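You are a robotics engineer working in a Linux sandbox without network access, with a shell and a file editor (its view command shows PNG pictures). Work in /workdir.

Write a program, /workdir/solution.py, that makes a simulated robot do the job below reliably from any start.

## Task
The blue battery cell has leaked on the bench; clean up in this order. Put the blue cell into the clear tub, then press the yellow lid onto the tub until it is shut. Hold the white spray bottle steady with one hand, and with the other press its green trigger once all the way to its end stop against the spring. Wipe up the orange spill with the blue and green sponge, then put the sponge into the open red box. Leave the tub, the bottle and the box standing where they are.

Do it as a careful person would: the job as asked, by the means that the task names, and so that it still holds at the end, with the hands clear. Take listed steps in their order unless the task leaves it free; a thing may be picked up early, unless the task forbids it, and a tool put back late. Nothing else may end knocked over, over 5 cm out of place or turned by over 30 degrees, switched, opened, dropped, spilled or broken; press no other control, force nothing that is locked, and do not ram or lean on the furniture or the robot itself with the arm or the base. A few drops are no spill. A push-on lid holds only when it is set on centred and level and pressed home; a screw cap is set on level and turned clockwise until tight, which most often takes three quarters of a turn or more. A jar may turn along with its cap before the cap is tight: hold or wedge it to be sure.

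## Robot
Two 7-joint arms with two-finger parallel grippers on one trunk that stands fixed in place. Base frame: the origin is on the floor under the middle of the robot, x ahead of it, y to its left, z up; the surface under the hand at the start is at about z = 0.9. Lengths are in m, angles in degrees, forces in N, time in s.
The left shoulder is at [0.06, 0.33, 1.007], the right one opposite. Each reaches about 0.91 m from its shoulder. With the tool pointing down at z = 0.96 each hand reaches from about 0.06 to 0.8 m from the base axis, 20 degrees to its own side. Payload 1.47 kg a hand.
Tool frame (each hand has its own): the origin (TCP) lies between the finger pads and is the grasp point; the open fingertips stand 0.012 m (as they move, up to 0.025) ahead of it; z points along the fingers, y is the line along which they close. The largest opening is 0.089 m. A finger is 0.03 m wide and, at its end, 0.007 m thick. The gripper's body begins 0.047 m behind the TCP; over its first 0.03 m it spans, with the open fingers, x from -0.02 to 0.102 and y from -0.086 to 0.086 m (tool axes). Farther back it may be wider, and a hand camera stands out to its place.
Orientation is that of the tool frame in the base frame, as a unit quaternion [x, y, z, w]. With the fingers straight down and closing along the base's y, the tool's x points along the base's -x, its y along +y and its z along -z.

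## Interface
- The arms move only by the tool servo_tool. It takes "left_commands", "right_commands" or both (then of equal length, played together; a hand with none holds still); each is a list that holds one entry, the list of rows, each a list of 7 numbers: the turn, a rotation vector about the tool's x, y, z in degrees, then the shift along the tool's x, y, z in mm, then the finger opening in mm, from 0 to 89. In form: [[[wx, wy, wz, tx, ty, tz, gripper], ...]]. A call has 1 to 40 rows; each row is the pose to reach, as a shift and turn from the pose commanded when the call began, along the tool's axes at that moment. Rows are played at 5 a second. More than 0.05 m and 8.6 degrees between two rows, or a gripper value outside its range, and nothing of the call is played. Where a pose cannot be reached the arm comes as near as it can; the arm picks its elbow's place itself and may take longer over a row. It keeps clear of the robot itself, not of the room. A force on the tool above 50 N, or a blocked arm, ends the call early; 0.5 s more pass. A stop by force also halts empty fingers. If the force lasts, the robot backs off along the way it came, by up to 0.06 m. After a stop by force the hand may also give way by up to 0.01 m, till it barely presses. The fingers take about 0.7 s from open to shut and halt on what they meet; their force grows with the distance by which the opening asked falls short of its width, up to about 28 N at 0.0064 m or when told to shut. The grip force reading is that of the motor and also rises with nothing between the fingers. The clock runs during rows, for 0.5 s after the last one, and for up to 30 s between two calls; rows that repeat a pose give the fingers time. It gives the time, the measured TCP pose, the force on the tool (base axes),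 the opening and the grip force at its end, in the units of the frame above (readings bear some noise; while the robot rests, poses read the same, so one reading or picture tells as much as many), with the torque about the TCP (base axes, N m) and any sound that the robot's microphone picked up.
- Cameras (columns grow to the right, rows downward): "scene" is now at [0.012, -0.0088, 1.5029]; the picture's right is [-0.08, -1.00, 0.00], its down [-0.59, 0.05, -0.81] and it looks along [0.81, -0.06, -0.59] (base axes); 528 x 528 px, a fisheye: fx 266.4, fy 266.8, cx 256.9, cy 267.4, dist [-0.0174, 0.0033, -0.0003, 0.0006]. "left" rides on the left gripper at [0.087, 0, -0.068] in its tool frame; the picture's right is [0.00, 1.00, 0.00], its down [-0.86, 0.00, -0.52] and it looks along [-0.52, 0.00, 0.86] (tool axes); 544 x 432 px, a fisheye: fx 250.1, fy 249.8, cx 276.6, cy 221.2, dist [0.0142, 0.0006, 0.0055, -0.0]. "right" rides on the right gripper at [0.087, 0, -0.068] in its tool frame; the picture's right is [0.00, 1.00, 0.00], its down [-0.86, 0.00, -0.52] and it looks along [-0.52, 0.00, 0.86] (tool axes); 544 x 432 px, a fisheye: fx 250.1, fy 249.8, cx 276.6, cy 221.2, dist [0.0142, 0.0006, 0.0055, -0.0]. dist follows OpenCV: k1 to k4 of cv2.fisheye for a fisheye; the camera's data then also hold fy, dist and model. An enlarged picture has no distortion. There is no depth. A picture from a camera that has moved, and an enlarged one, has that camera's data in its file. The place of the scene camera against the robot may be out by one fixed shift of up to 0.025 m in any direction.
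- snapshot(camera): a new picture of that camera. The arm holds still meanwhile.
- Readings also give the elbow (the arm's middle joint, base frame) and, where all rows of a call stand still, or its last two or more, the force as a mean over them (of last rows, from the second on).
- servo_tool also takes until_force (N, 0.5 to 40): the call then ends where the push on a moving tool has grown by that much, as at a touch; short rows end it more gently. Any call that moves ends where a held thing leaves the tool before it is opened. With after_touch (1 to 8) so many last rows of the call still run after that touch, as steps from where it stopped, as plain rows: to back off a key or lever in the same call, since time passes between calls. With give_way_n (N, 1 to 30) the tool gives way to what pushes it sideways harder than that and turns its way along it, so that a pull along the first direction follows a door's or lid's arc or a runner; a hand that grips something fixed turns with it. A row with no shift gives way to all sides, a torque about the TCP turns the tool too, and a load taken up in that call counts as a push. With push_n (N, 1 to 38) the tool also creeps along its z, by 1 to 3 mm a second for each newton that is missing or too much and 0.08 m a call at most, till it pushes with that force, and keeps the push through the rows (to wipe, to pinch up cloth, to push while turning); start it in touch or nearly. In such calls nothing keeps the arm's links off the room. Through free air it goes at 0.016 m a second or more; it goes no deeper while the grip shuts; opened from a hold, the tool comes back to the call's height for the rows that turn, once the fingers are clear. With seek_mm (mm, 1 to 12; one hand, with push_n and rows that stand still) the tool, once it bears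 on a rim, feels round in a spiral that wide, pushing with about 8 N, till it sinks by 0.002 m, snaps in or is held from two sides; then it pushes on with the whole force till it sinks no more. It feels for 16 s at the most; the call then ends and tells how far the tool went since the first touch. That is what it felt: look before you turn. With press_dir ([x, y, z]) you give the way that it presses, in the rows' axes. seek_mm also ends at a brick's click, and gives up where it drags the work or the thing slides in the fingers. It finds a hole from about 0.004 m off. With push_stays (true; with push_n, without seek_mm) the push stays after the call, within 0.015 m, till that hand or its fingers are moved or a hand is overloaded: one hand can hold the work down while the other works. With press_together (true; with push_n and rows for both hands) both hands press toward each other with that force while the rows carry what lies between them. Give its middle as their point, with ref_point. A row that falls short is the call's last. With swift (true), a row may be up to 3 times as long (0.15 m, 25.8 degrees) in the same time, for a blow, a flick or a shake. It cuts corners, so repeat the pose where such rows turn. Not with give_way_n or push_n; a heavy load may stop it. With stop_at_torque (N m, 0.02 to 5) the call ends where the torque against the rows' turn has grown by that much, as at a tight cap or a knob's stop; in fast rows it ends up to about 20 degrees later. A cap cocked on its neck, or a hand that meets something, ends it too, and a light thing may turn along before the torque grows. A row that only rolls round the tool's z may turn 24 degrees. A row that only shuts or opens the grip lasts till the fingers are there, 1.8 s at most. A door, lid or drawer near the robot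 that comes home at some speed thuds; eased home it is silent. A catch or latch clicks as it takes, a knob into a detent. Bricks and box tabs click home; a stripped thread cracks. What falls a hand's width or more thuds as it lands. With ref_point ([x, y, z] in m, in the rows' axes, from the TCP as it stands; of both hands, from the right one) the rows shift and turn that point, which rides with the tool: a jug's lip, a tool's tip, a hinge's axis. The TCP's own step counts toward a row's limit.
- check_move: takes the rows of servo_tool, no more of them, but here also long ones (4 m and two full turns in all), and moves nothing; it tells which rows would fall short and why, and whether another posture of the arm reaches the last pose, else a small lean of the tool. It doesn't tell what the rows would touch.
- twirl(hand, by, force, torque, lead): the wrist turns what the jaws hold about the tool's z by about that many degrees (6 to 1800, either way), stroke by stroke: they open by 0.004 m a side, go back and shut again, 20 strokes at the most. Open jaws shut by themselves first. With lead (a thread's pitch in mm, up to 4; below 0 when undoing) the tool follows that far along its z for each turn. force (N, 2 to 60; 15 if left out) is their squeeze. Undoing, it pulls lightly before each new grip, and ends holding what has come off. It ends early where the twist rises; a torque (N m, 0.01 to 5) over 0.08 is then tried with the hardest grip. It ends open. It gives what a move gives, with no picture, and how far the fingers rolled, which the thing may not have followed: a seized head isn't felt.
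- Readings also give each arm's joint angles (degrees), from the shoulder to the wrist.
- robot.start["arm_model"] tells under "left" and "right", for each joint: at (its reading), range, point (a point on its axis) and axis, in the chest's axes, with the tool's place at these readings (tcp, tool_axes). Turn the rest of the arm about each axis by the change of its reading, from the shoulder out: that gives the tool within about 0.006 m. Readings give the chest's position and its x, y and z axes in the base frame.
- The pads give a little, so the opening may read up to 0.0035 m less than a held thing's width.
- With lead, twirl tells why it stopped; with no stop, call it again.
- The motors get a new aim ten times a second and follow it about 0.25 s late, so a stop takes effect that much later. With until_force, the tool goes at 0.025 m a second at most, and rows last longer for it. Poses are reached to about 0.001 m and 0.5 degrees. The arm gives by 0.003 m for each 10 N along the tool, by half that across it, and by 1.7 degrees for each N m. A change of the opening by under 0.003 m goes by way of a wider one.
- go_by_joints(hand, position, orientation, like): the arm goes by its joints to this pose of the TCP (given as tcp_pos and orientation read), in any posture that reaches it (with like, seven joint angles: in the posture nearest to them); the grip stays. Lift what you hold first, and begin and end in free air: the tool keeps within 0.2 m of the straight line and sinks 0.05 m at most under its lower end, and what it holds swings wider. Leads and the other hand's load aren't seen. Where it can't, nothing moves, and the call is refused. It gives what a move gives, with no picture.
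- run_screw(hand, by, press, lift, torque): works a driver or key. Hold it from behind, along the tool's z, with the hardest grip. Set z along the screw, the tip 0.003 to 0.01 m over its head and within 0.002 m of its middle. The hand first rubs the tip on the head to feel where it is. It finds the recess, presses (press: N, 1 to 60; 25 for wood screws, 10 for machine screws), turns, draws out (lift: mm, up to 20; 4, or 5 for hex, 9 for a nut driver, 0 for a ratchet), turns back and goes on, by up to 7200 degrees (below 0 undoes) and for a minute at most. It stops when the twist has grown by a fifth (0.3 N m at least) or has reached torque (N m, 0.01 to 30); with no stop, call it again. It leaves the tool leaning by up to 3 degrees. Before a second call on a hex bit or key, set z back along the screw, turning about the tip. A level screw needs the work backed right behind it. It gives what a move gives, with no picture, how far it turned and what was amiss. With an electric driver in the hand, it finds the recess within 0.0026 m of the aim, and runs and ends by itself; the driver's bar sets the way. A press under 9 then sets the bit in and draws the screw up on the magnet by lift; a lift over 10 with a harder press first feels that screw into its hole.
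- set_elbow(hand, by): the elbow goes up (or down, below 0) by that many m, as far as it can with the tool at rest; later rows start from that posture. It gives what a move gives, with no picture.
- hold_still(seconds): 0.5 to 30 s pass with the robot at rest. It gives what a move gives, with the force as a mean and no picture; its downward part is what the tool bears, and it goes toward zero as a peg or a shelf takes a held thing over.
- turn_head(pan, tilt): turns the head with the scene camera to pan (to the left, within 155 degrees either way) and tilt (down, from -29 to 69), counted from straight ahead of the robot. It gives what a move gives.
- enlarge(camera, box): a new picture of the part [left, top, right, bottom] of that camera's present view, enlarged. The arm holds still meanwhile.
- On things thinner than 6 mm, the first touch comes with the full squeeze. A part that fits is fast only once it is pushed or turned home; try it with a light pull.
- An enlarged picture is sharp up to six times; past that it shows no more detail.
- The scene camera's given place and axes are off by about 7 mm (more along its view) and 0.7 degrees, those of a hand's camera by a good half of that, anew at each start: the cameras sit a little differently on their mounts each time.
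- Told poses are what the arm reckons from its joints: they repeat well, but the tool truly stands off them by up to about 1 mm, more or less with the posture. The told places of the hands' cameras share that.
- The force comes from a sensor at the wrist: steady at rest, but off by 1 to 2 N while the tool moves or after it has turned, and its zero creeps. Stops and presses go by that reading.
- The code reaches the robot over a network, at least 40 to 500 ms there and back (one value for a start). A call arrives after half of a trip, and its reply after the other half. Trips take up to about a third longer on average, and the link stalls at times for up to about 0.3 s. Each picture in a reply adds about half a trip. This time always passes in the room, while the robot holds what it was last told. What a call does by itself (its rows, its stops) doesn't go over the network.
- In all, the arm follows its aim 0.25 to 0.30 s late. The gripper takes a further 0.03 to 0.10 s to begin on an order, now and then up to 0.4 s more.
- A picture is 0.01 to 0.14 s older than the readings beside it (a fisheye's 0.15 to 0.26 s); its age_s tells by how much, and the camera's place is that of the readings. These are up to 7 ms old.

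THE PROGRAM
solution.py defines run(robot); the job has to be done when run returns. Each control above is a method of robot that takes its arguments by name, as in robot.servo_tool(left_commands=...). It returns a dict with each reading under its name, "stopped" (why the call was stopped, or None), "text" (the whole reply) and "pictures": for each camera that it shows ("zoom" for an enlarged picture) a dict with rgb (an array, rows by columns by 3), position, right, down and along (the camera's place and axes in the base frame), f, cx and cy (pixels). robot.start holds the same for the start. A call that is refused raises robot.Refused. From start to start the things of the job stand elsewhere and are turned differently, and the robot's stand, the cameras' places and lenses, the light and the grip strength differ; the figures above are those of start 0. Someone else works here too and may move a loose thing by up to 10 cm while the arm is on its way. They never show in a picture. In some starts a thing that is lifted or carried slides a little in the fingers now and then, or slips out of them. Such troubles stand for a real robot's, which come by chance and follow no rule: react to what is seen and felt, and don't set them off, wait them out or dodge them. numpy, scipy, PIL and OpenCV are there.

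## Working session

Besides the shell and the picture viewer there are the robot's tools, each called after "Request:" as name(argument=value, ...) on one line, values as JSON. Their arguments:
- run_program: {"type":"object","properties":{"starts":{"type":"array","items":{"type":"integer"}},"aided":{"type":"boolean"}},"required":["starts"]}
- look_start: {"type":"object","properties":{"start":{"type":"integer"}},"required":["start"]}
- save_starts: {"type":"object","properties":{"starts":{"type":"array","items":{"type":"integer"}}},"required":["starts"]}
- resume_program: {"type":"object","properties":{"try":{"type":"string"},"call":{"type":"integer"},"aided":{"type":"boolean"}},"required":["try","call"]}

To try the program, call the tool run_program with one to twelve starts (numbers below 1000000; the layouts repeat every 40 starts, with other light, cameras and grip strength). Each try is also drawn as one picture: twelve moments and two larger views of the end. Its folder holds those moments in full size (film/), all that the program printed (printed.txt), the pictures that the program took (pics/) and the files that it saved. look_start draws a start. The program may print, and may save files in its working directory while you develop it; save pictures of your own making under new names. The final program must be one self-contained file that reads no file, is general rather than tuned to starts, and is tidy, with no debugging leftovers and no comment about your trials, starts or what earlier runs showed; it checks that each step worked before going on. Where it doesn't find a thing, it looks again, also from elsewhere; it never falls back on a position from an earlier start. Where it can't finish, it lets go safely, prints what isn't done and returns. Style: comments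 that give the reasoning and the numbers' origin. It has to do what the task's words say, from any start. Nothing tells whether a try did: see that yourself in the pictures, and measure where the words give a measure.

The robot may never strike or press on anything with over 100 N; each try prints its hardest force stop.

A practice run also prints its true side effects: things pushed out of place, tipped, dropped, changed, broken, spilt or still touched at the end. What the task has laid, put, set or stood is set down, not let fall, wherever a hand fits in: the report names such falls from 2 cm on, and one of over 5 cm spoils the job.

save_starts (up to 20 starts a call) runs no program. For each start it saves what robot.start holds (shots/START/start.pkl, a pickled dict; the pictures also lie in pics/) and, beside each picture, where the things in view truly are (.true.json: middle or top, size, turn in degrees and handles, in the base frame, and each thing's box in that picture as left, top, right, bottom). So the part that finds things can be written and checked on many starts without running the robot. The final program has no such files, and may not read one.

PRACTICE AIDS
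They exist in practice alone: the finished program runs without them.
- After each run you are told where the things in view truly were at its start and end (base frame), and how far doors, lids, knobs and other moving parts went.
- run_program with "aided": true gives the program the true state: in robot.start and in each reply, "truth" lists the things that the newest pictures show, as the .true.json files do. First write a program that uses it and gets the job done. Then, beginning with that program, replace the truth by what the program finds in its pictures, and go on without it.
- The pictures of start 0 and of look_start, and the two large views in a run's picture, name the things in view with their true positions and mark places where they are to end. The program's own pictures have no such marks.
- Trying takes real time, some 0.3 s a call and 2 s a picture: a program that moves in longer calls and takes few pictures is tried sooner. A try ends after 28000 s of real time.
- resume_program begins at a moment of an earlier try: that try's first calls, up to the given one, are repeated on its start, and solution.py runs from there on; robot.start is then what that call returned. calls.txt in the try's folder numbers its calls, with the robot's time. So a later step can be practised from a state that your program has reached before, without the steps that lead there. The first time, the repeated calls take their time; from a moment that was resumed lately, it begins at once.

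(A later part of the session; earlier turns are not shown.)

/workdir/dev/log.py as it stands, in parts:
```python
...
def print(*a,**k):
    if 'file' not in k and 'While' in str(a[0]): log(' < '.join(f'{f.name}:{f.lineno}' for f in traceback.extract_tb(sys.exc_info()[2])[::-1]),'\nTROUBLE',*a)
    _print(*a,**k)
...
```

View /tmp/m56.png

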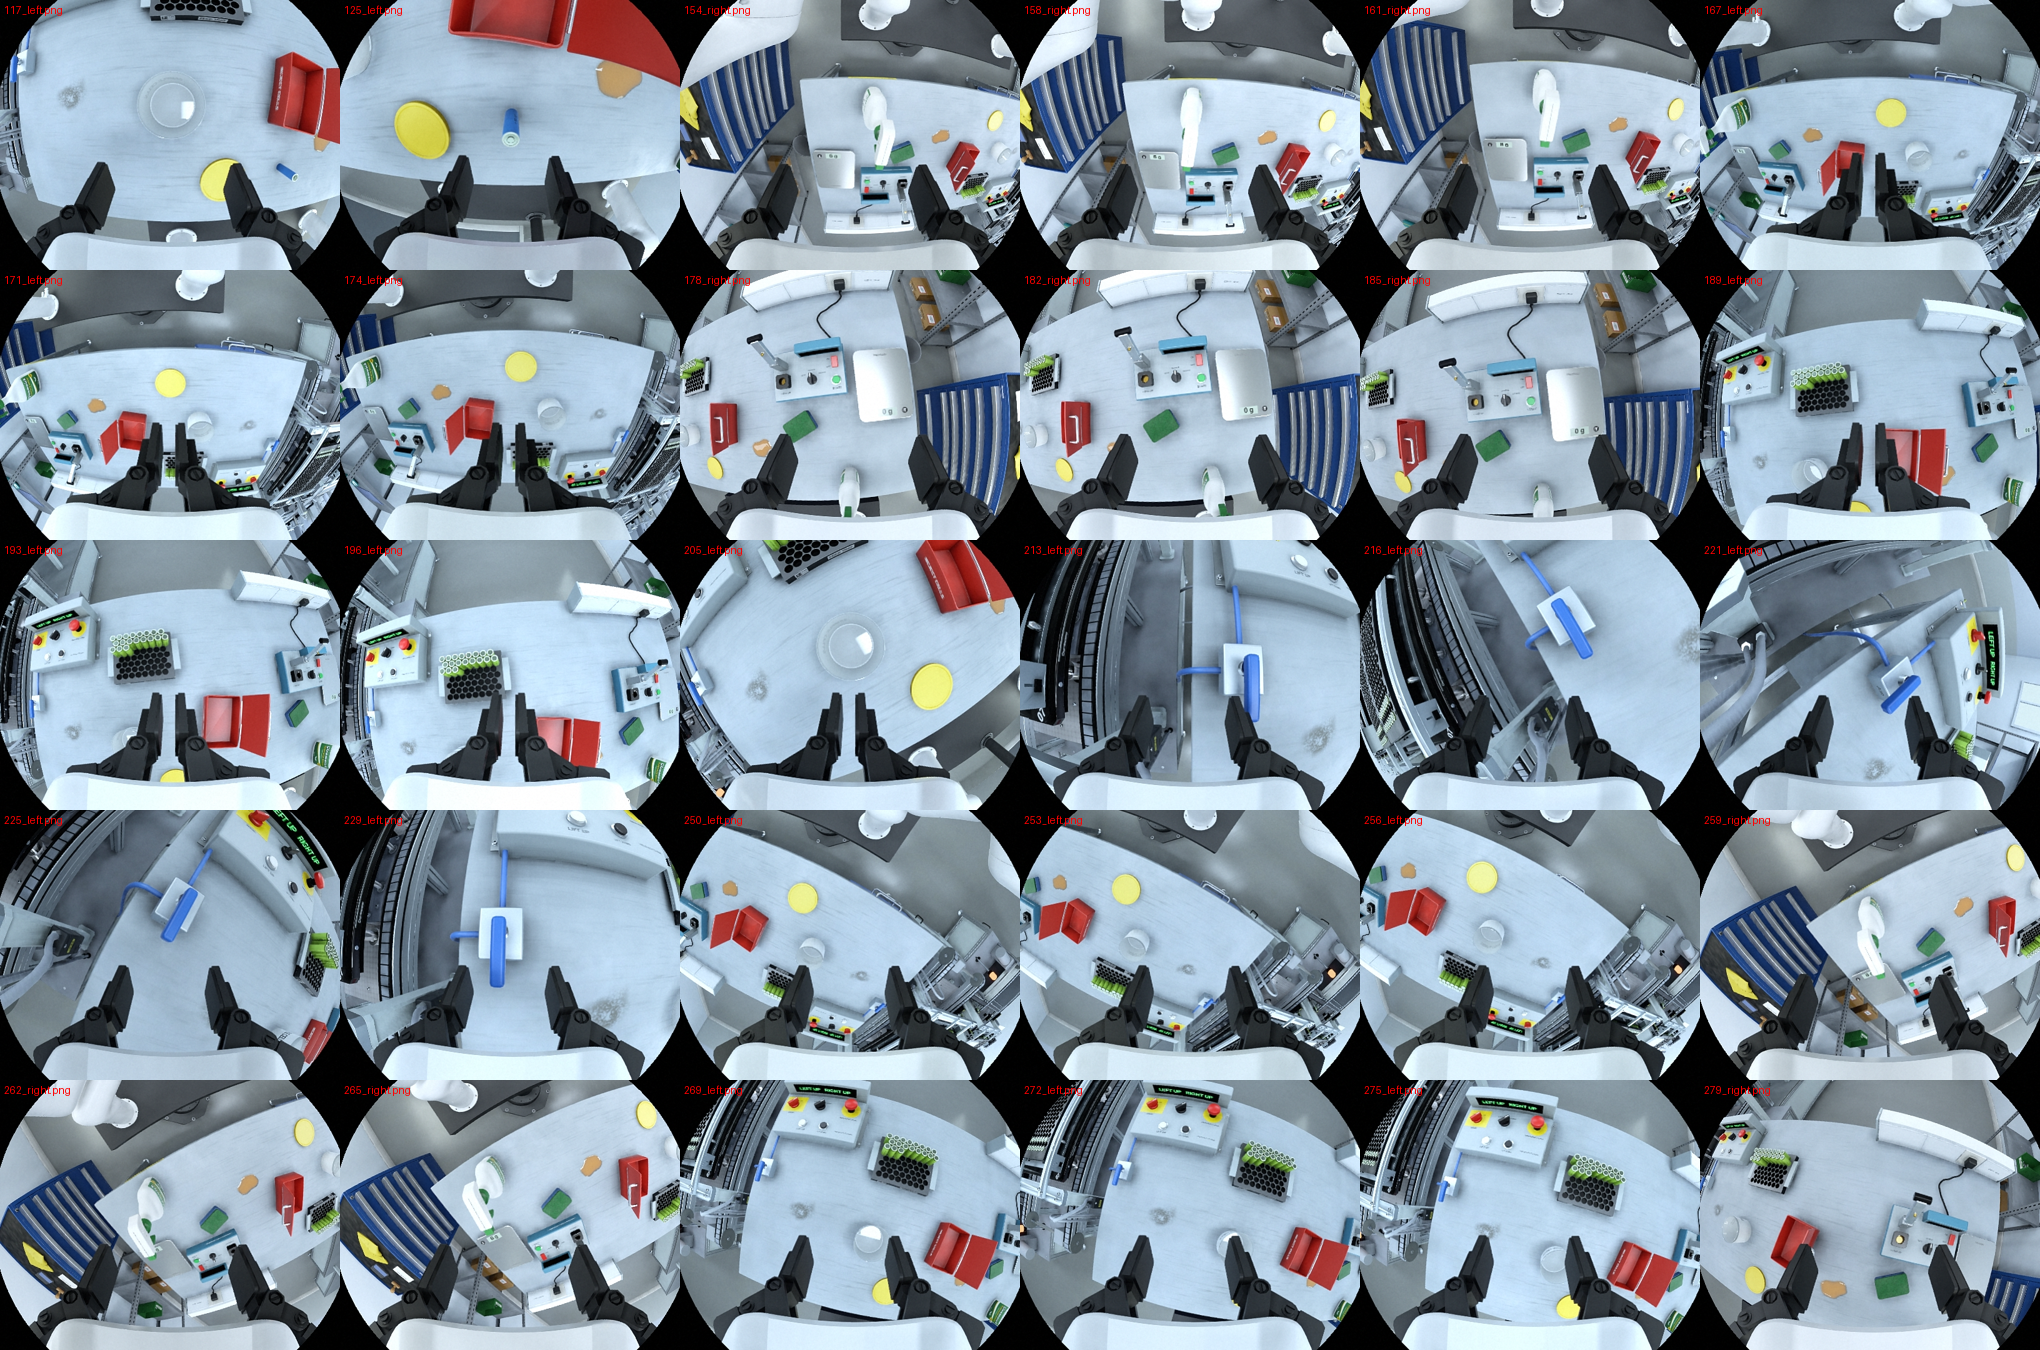

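View /workdir/runs/032_start56/film.png

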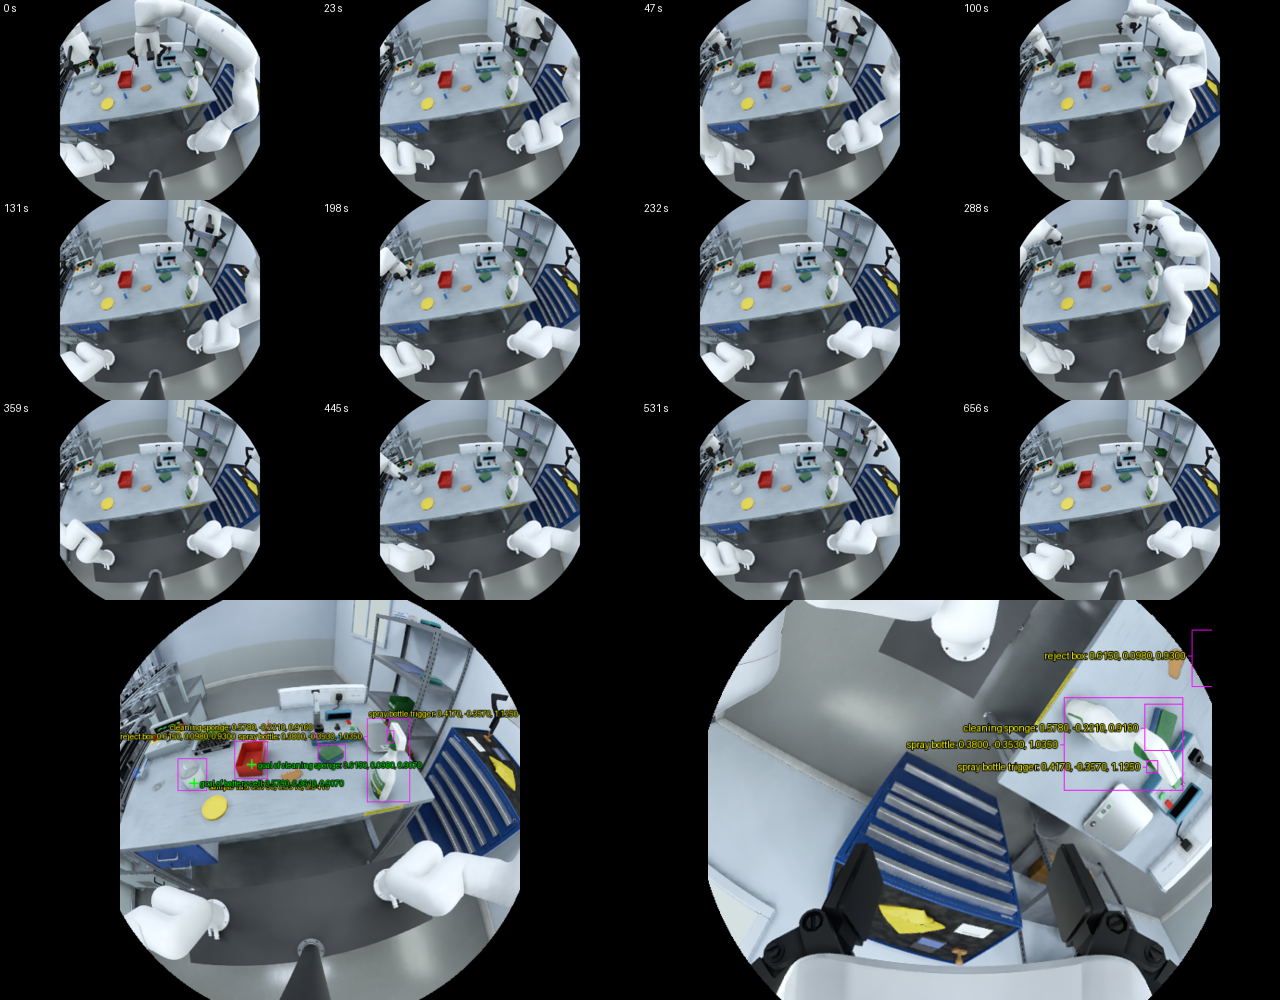

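View /workdir/runs/032_start76/film.png

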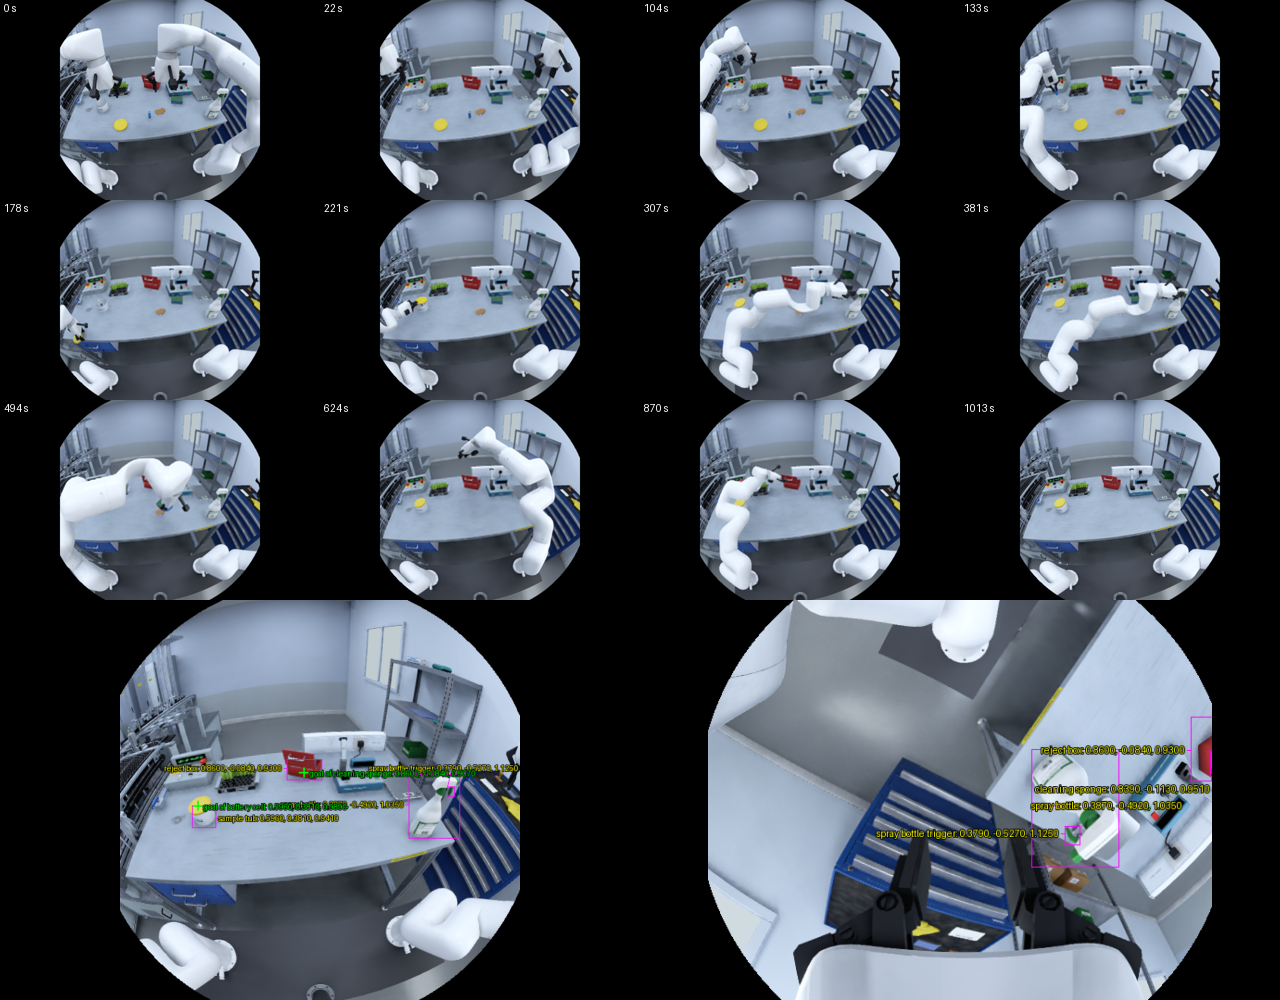

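```bash
cd /workdir; ls runs/032_start44/film; python3 - <<'E'
from PIL import Image, ImageDraw
import glob
rs=['031_start43','031_start45','031_start57','031_start71','032_start126','032_start44','032_start49','032_start65','032_start76']
W,H=660,440
im=Image.new('RGB',(W*3,H*3))
for i,r in enumerate(rs):
    f=sorted(glob.glob(f'runs/{r}/film/*.png'))
    f=[x for x in f if 'end' not in x.split('/')[-1]] or f
    a=Image.open(f[-1]).convert('RGB'); w,h=a.size; print(r,f[-1],a.size)
    a=a.crop((int(w*.02),int(h*.2),int(w*.98),int(h*.84))).resize((W,H),Image.LANCZOS); ImageDraw.Draw(a).text((4,4),r,fill=(255,0,0))
    im.paste(a,(W*(i%3),H*(i//3)))
im.save('/tmp/ends.png')
W,H=490,389
im=Image.new('RGB',(W*4,H*5))
for i,r in enumerate(rs):
    a=Image.open(sorted(glob.glob(f'runs/{r}/pics/*t.png'))[-1]).resize((W,H)); ImageDraw.Draw(a).text((4,4),r,fill=(255,0,0))
    im.paste(a,(W*(i%4),H*(i//4)))
im.crop((0,0,W*4,H*3)).save('/tmp/lasts.png')
E
```

```text
00_0s.png
01_24s.png
02_54s.png
03_74s.png
04_138s.png
05_172s.png
06_218s.png
07_277s.png
08_346s.png
09_412s.png
10_534s.png
11_660s.png
031_start43 runs/031_start43/film/11_669s.png (640, 400)
031_start45 runs/031_start45/film/11_653s.png (640, 400)
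031_start57 runs/031_start57/film/11_558s.png (640, 400)
031_start71 runs/031_start71/film/11_614s.png (640, 400)
032_start126 runs/032_start126/film/11_967s.png (640, 400)
032_start44 runs/032_start44/film/11_660s.png (640, 400)
032_start49 runs/032_start49/film/11_686s.png (640, 400)
032_start65 runs/032_start65/film/11_634s.png (640, 400)
032_start76 runs/032_start76/film/11_1013s.png (640, 400)
```

View /tmp/ends.png

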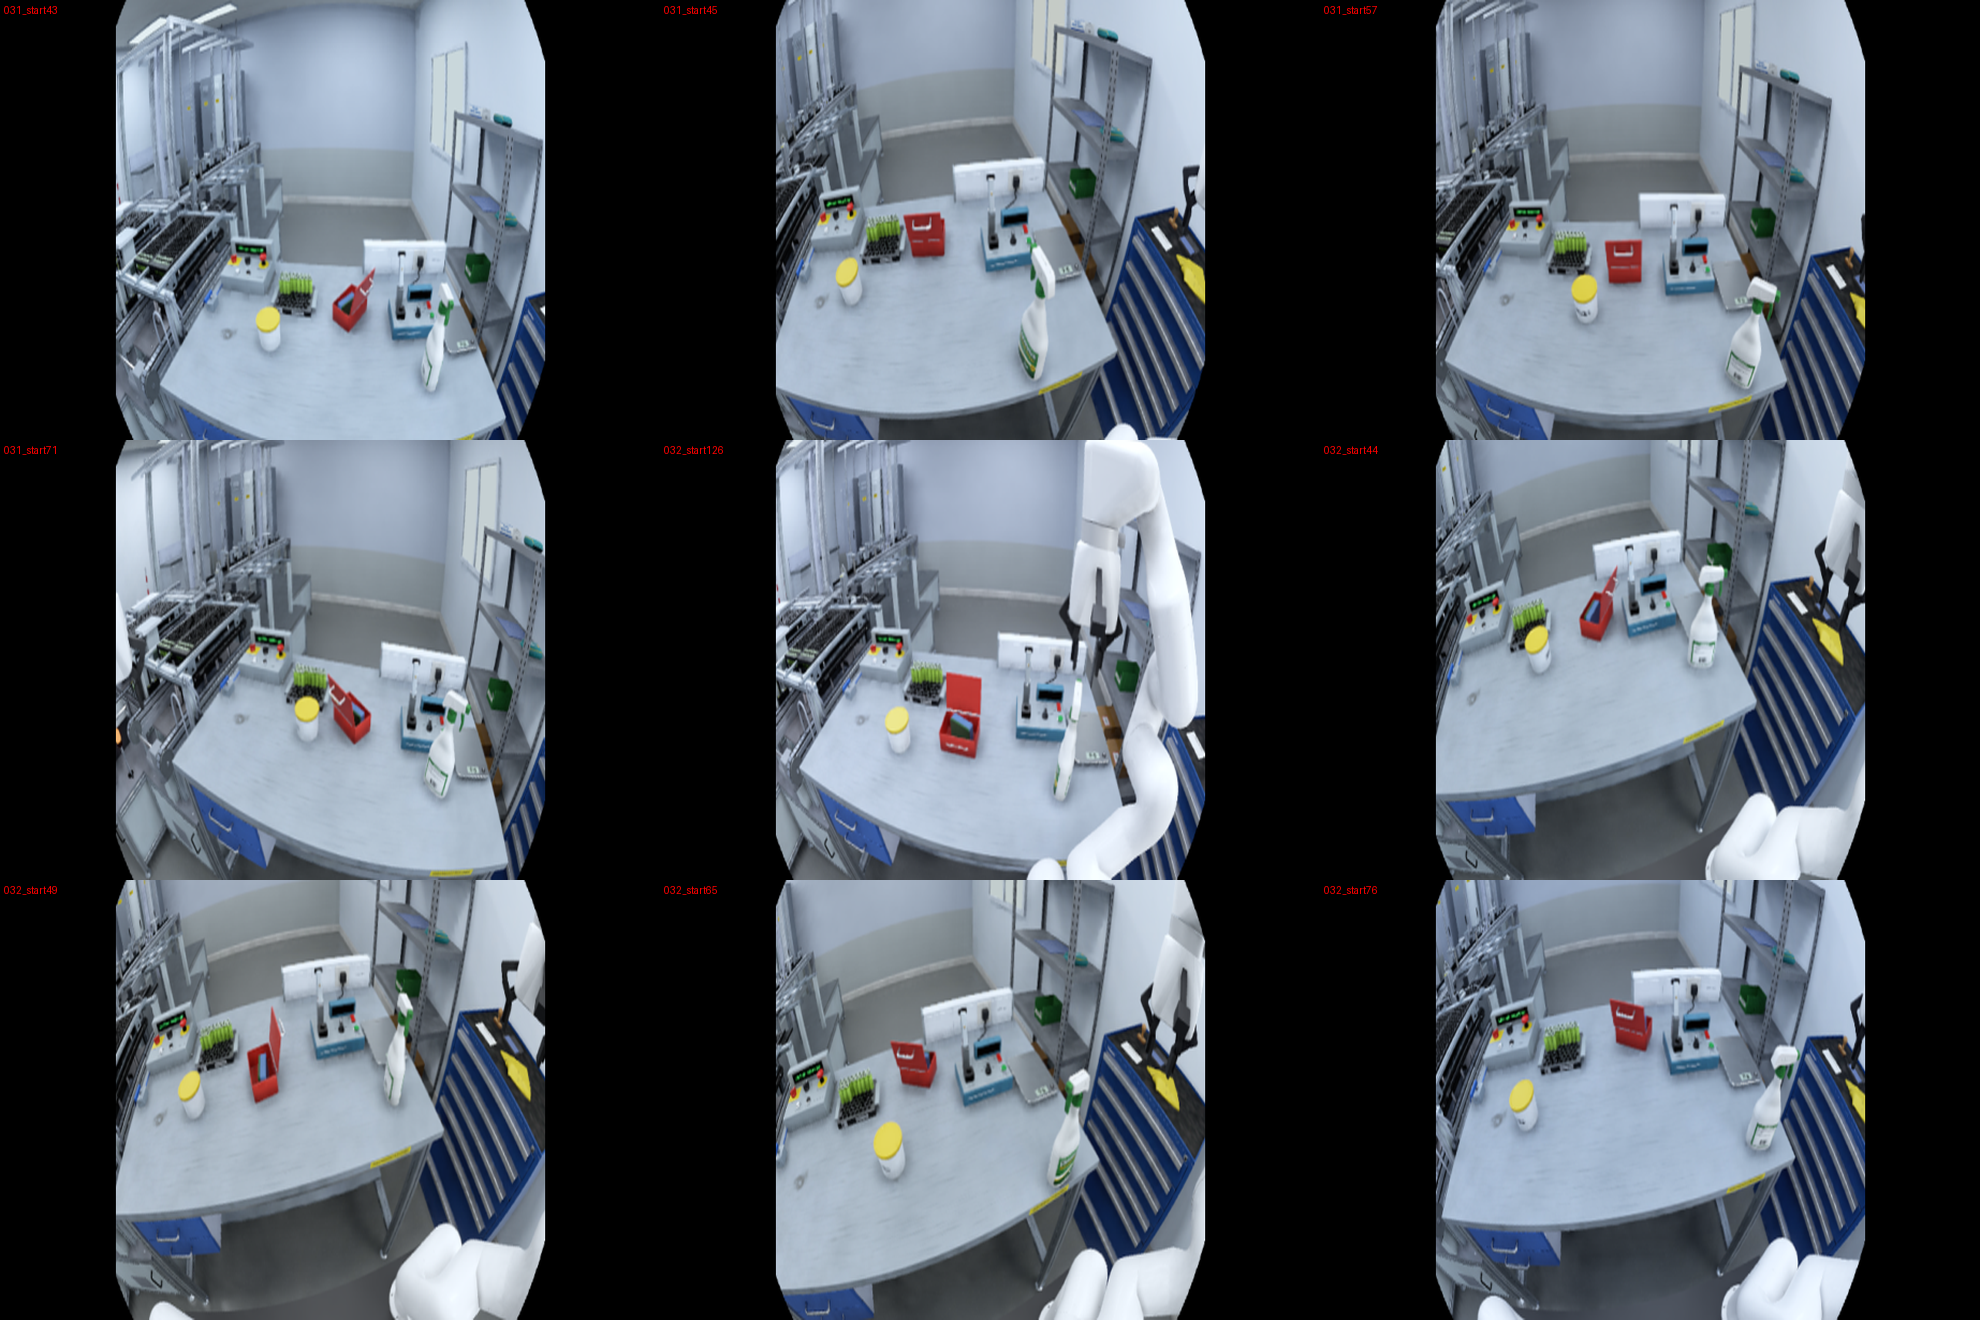

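View /tmp/lasts.png

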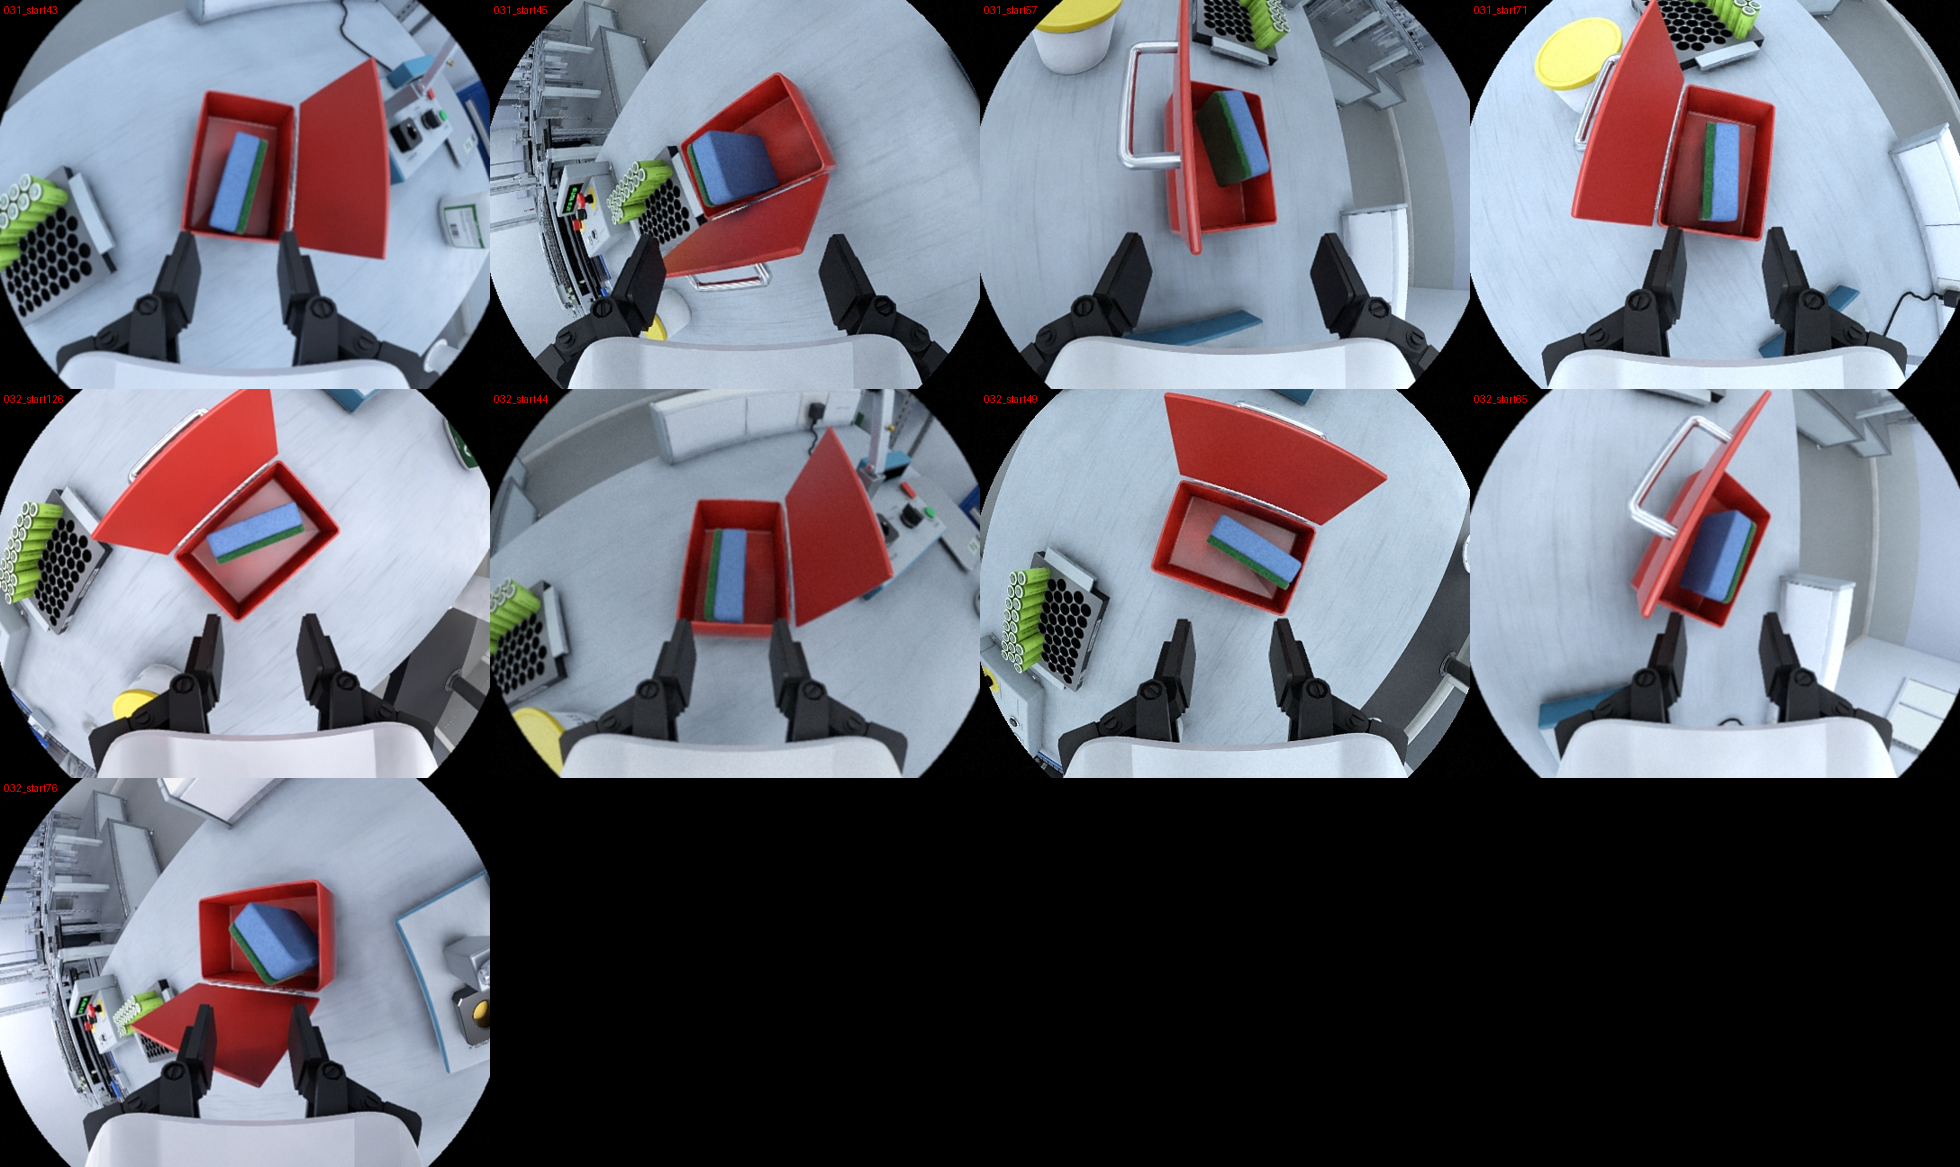

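```bash
cd /workdir; cmp solution.py runs/032_start76/solution.py && echo same
```

```text
same
```

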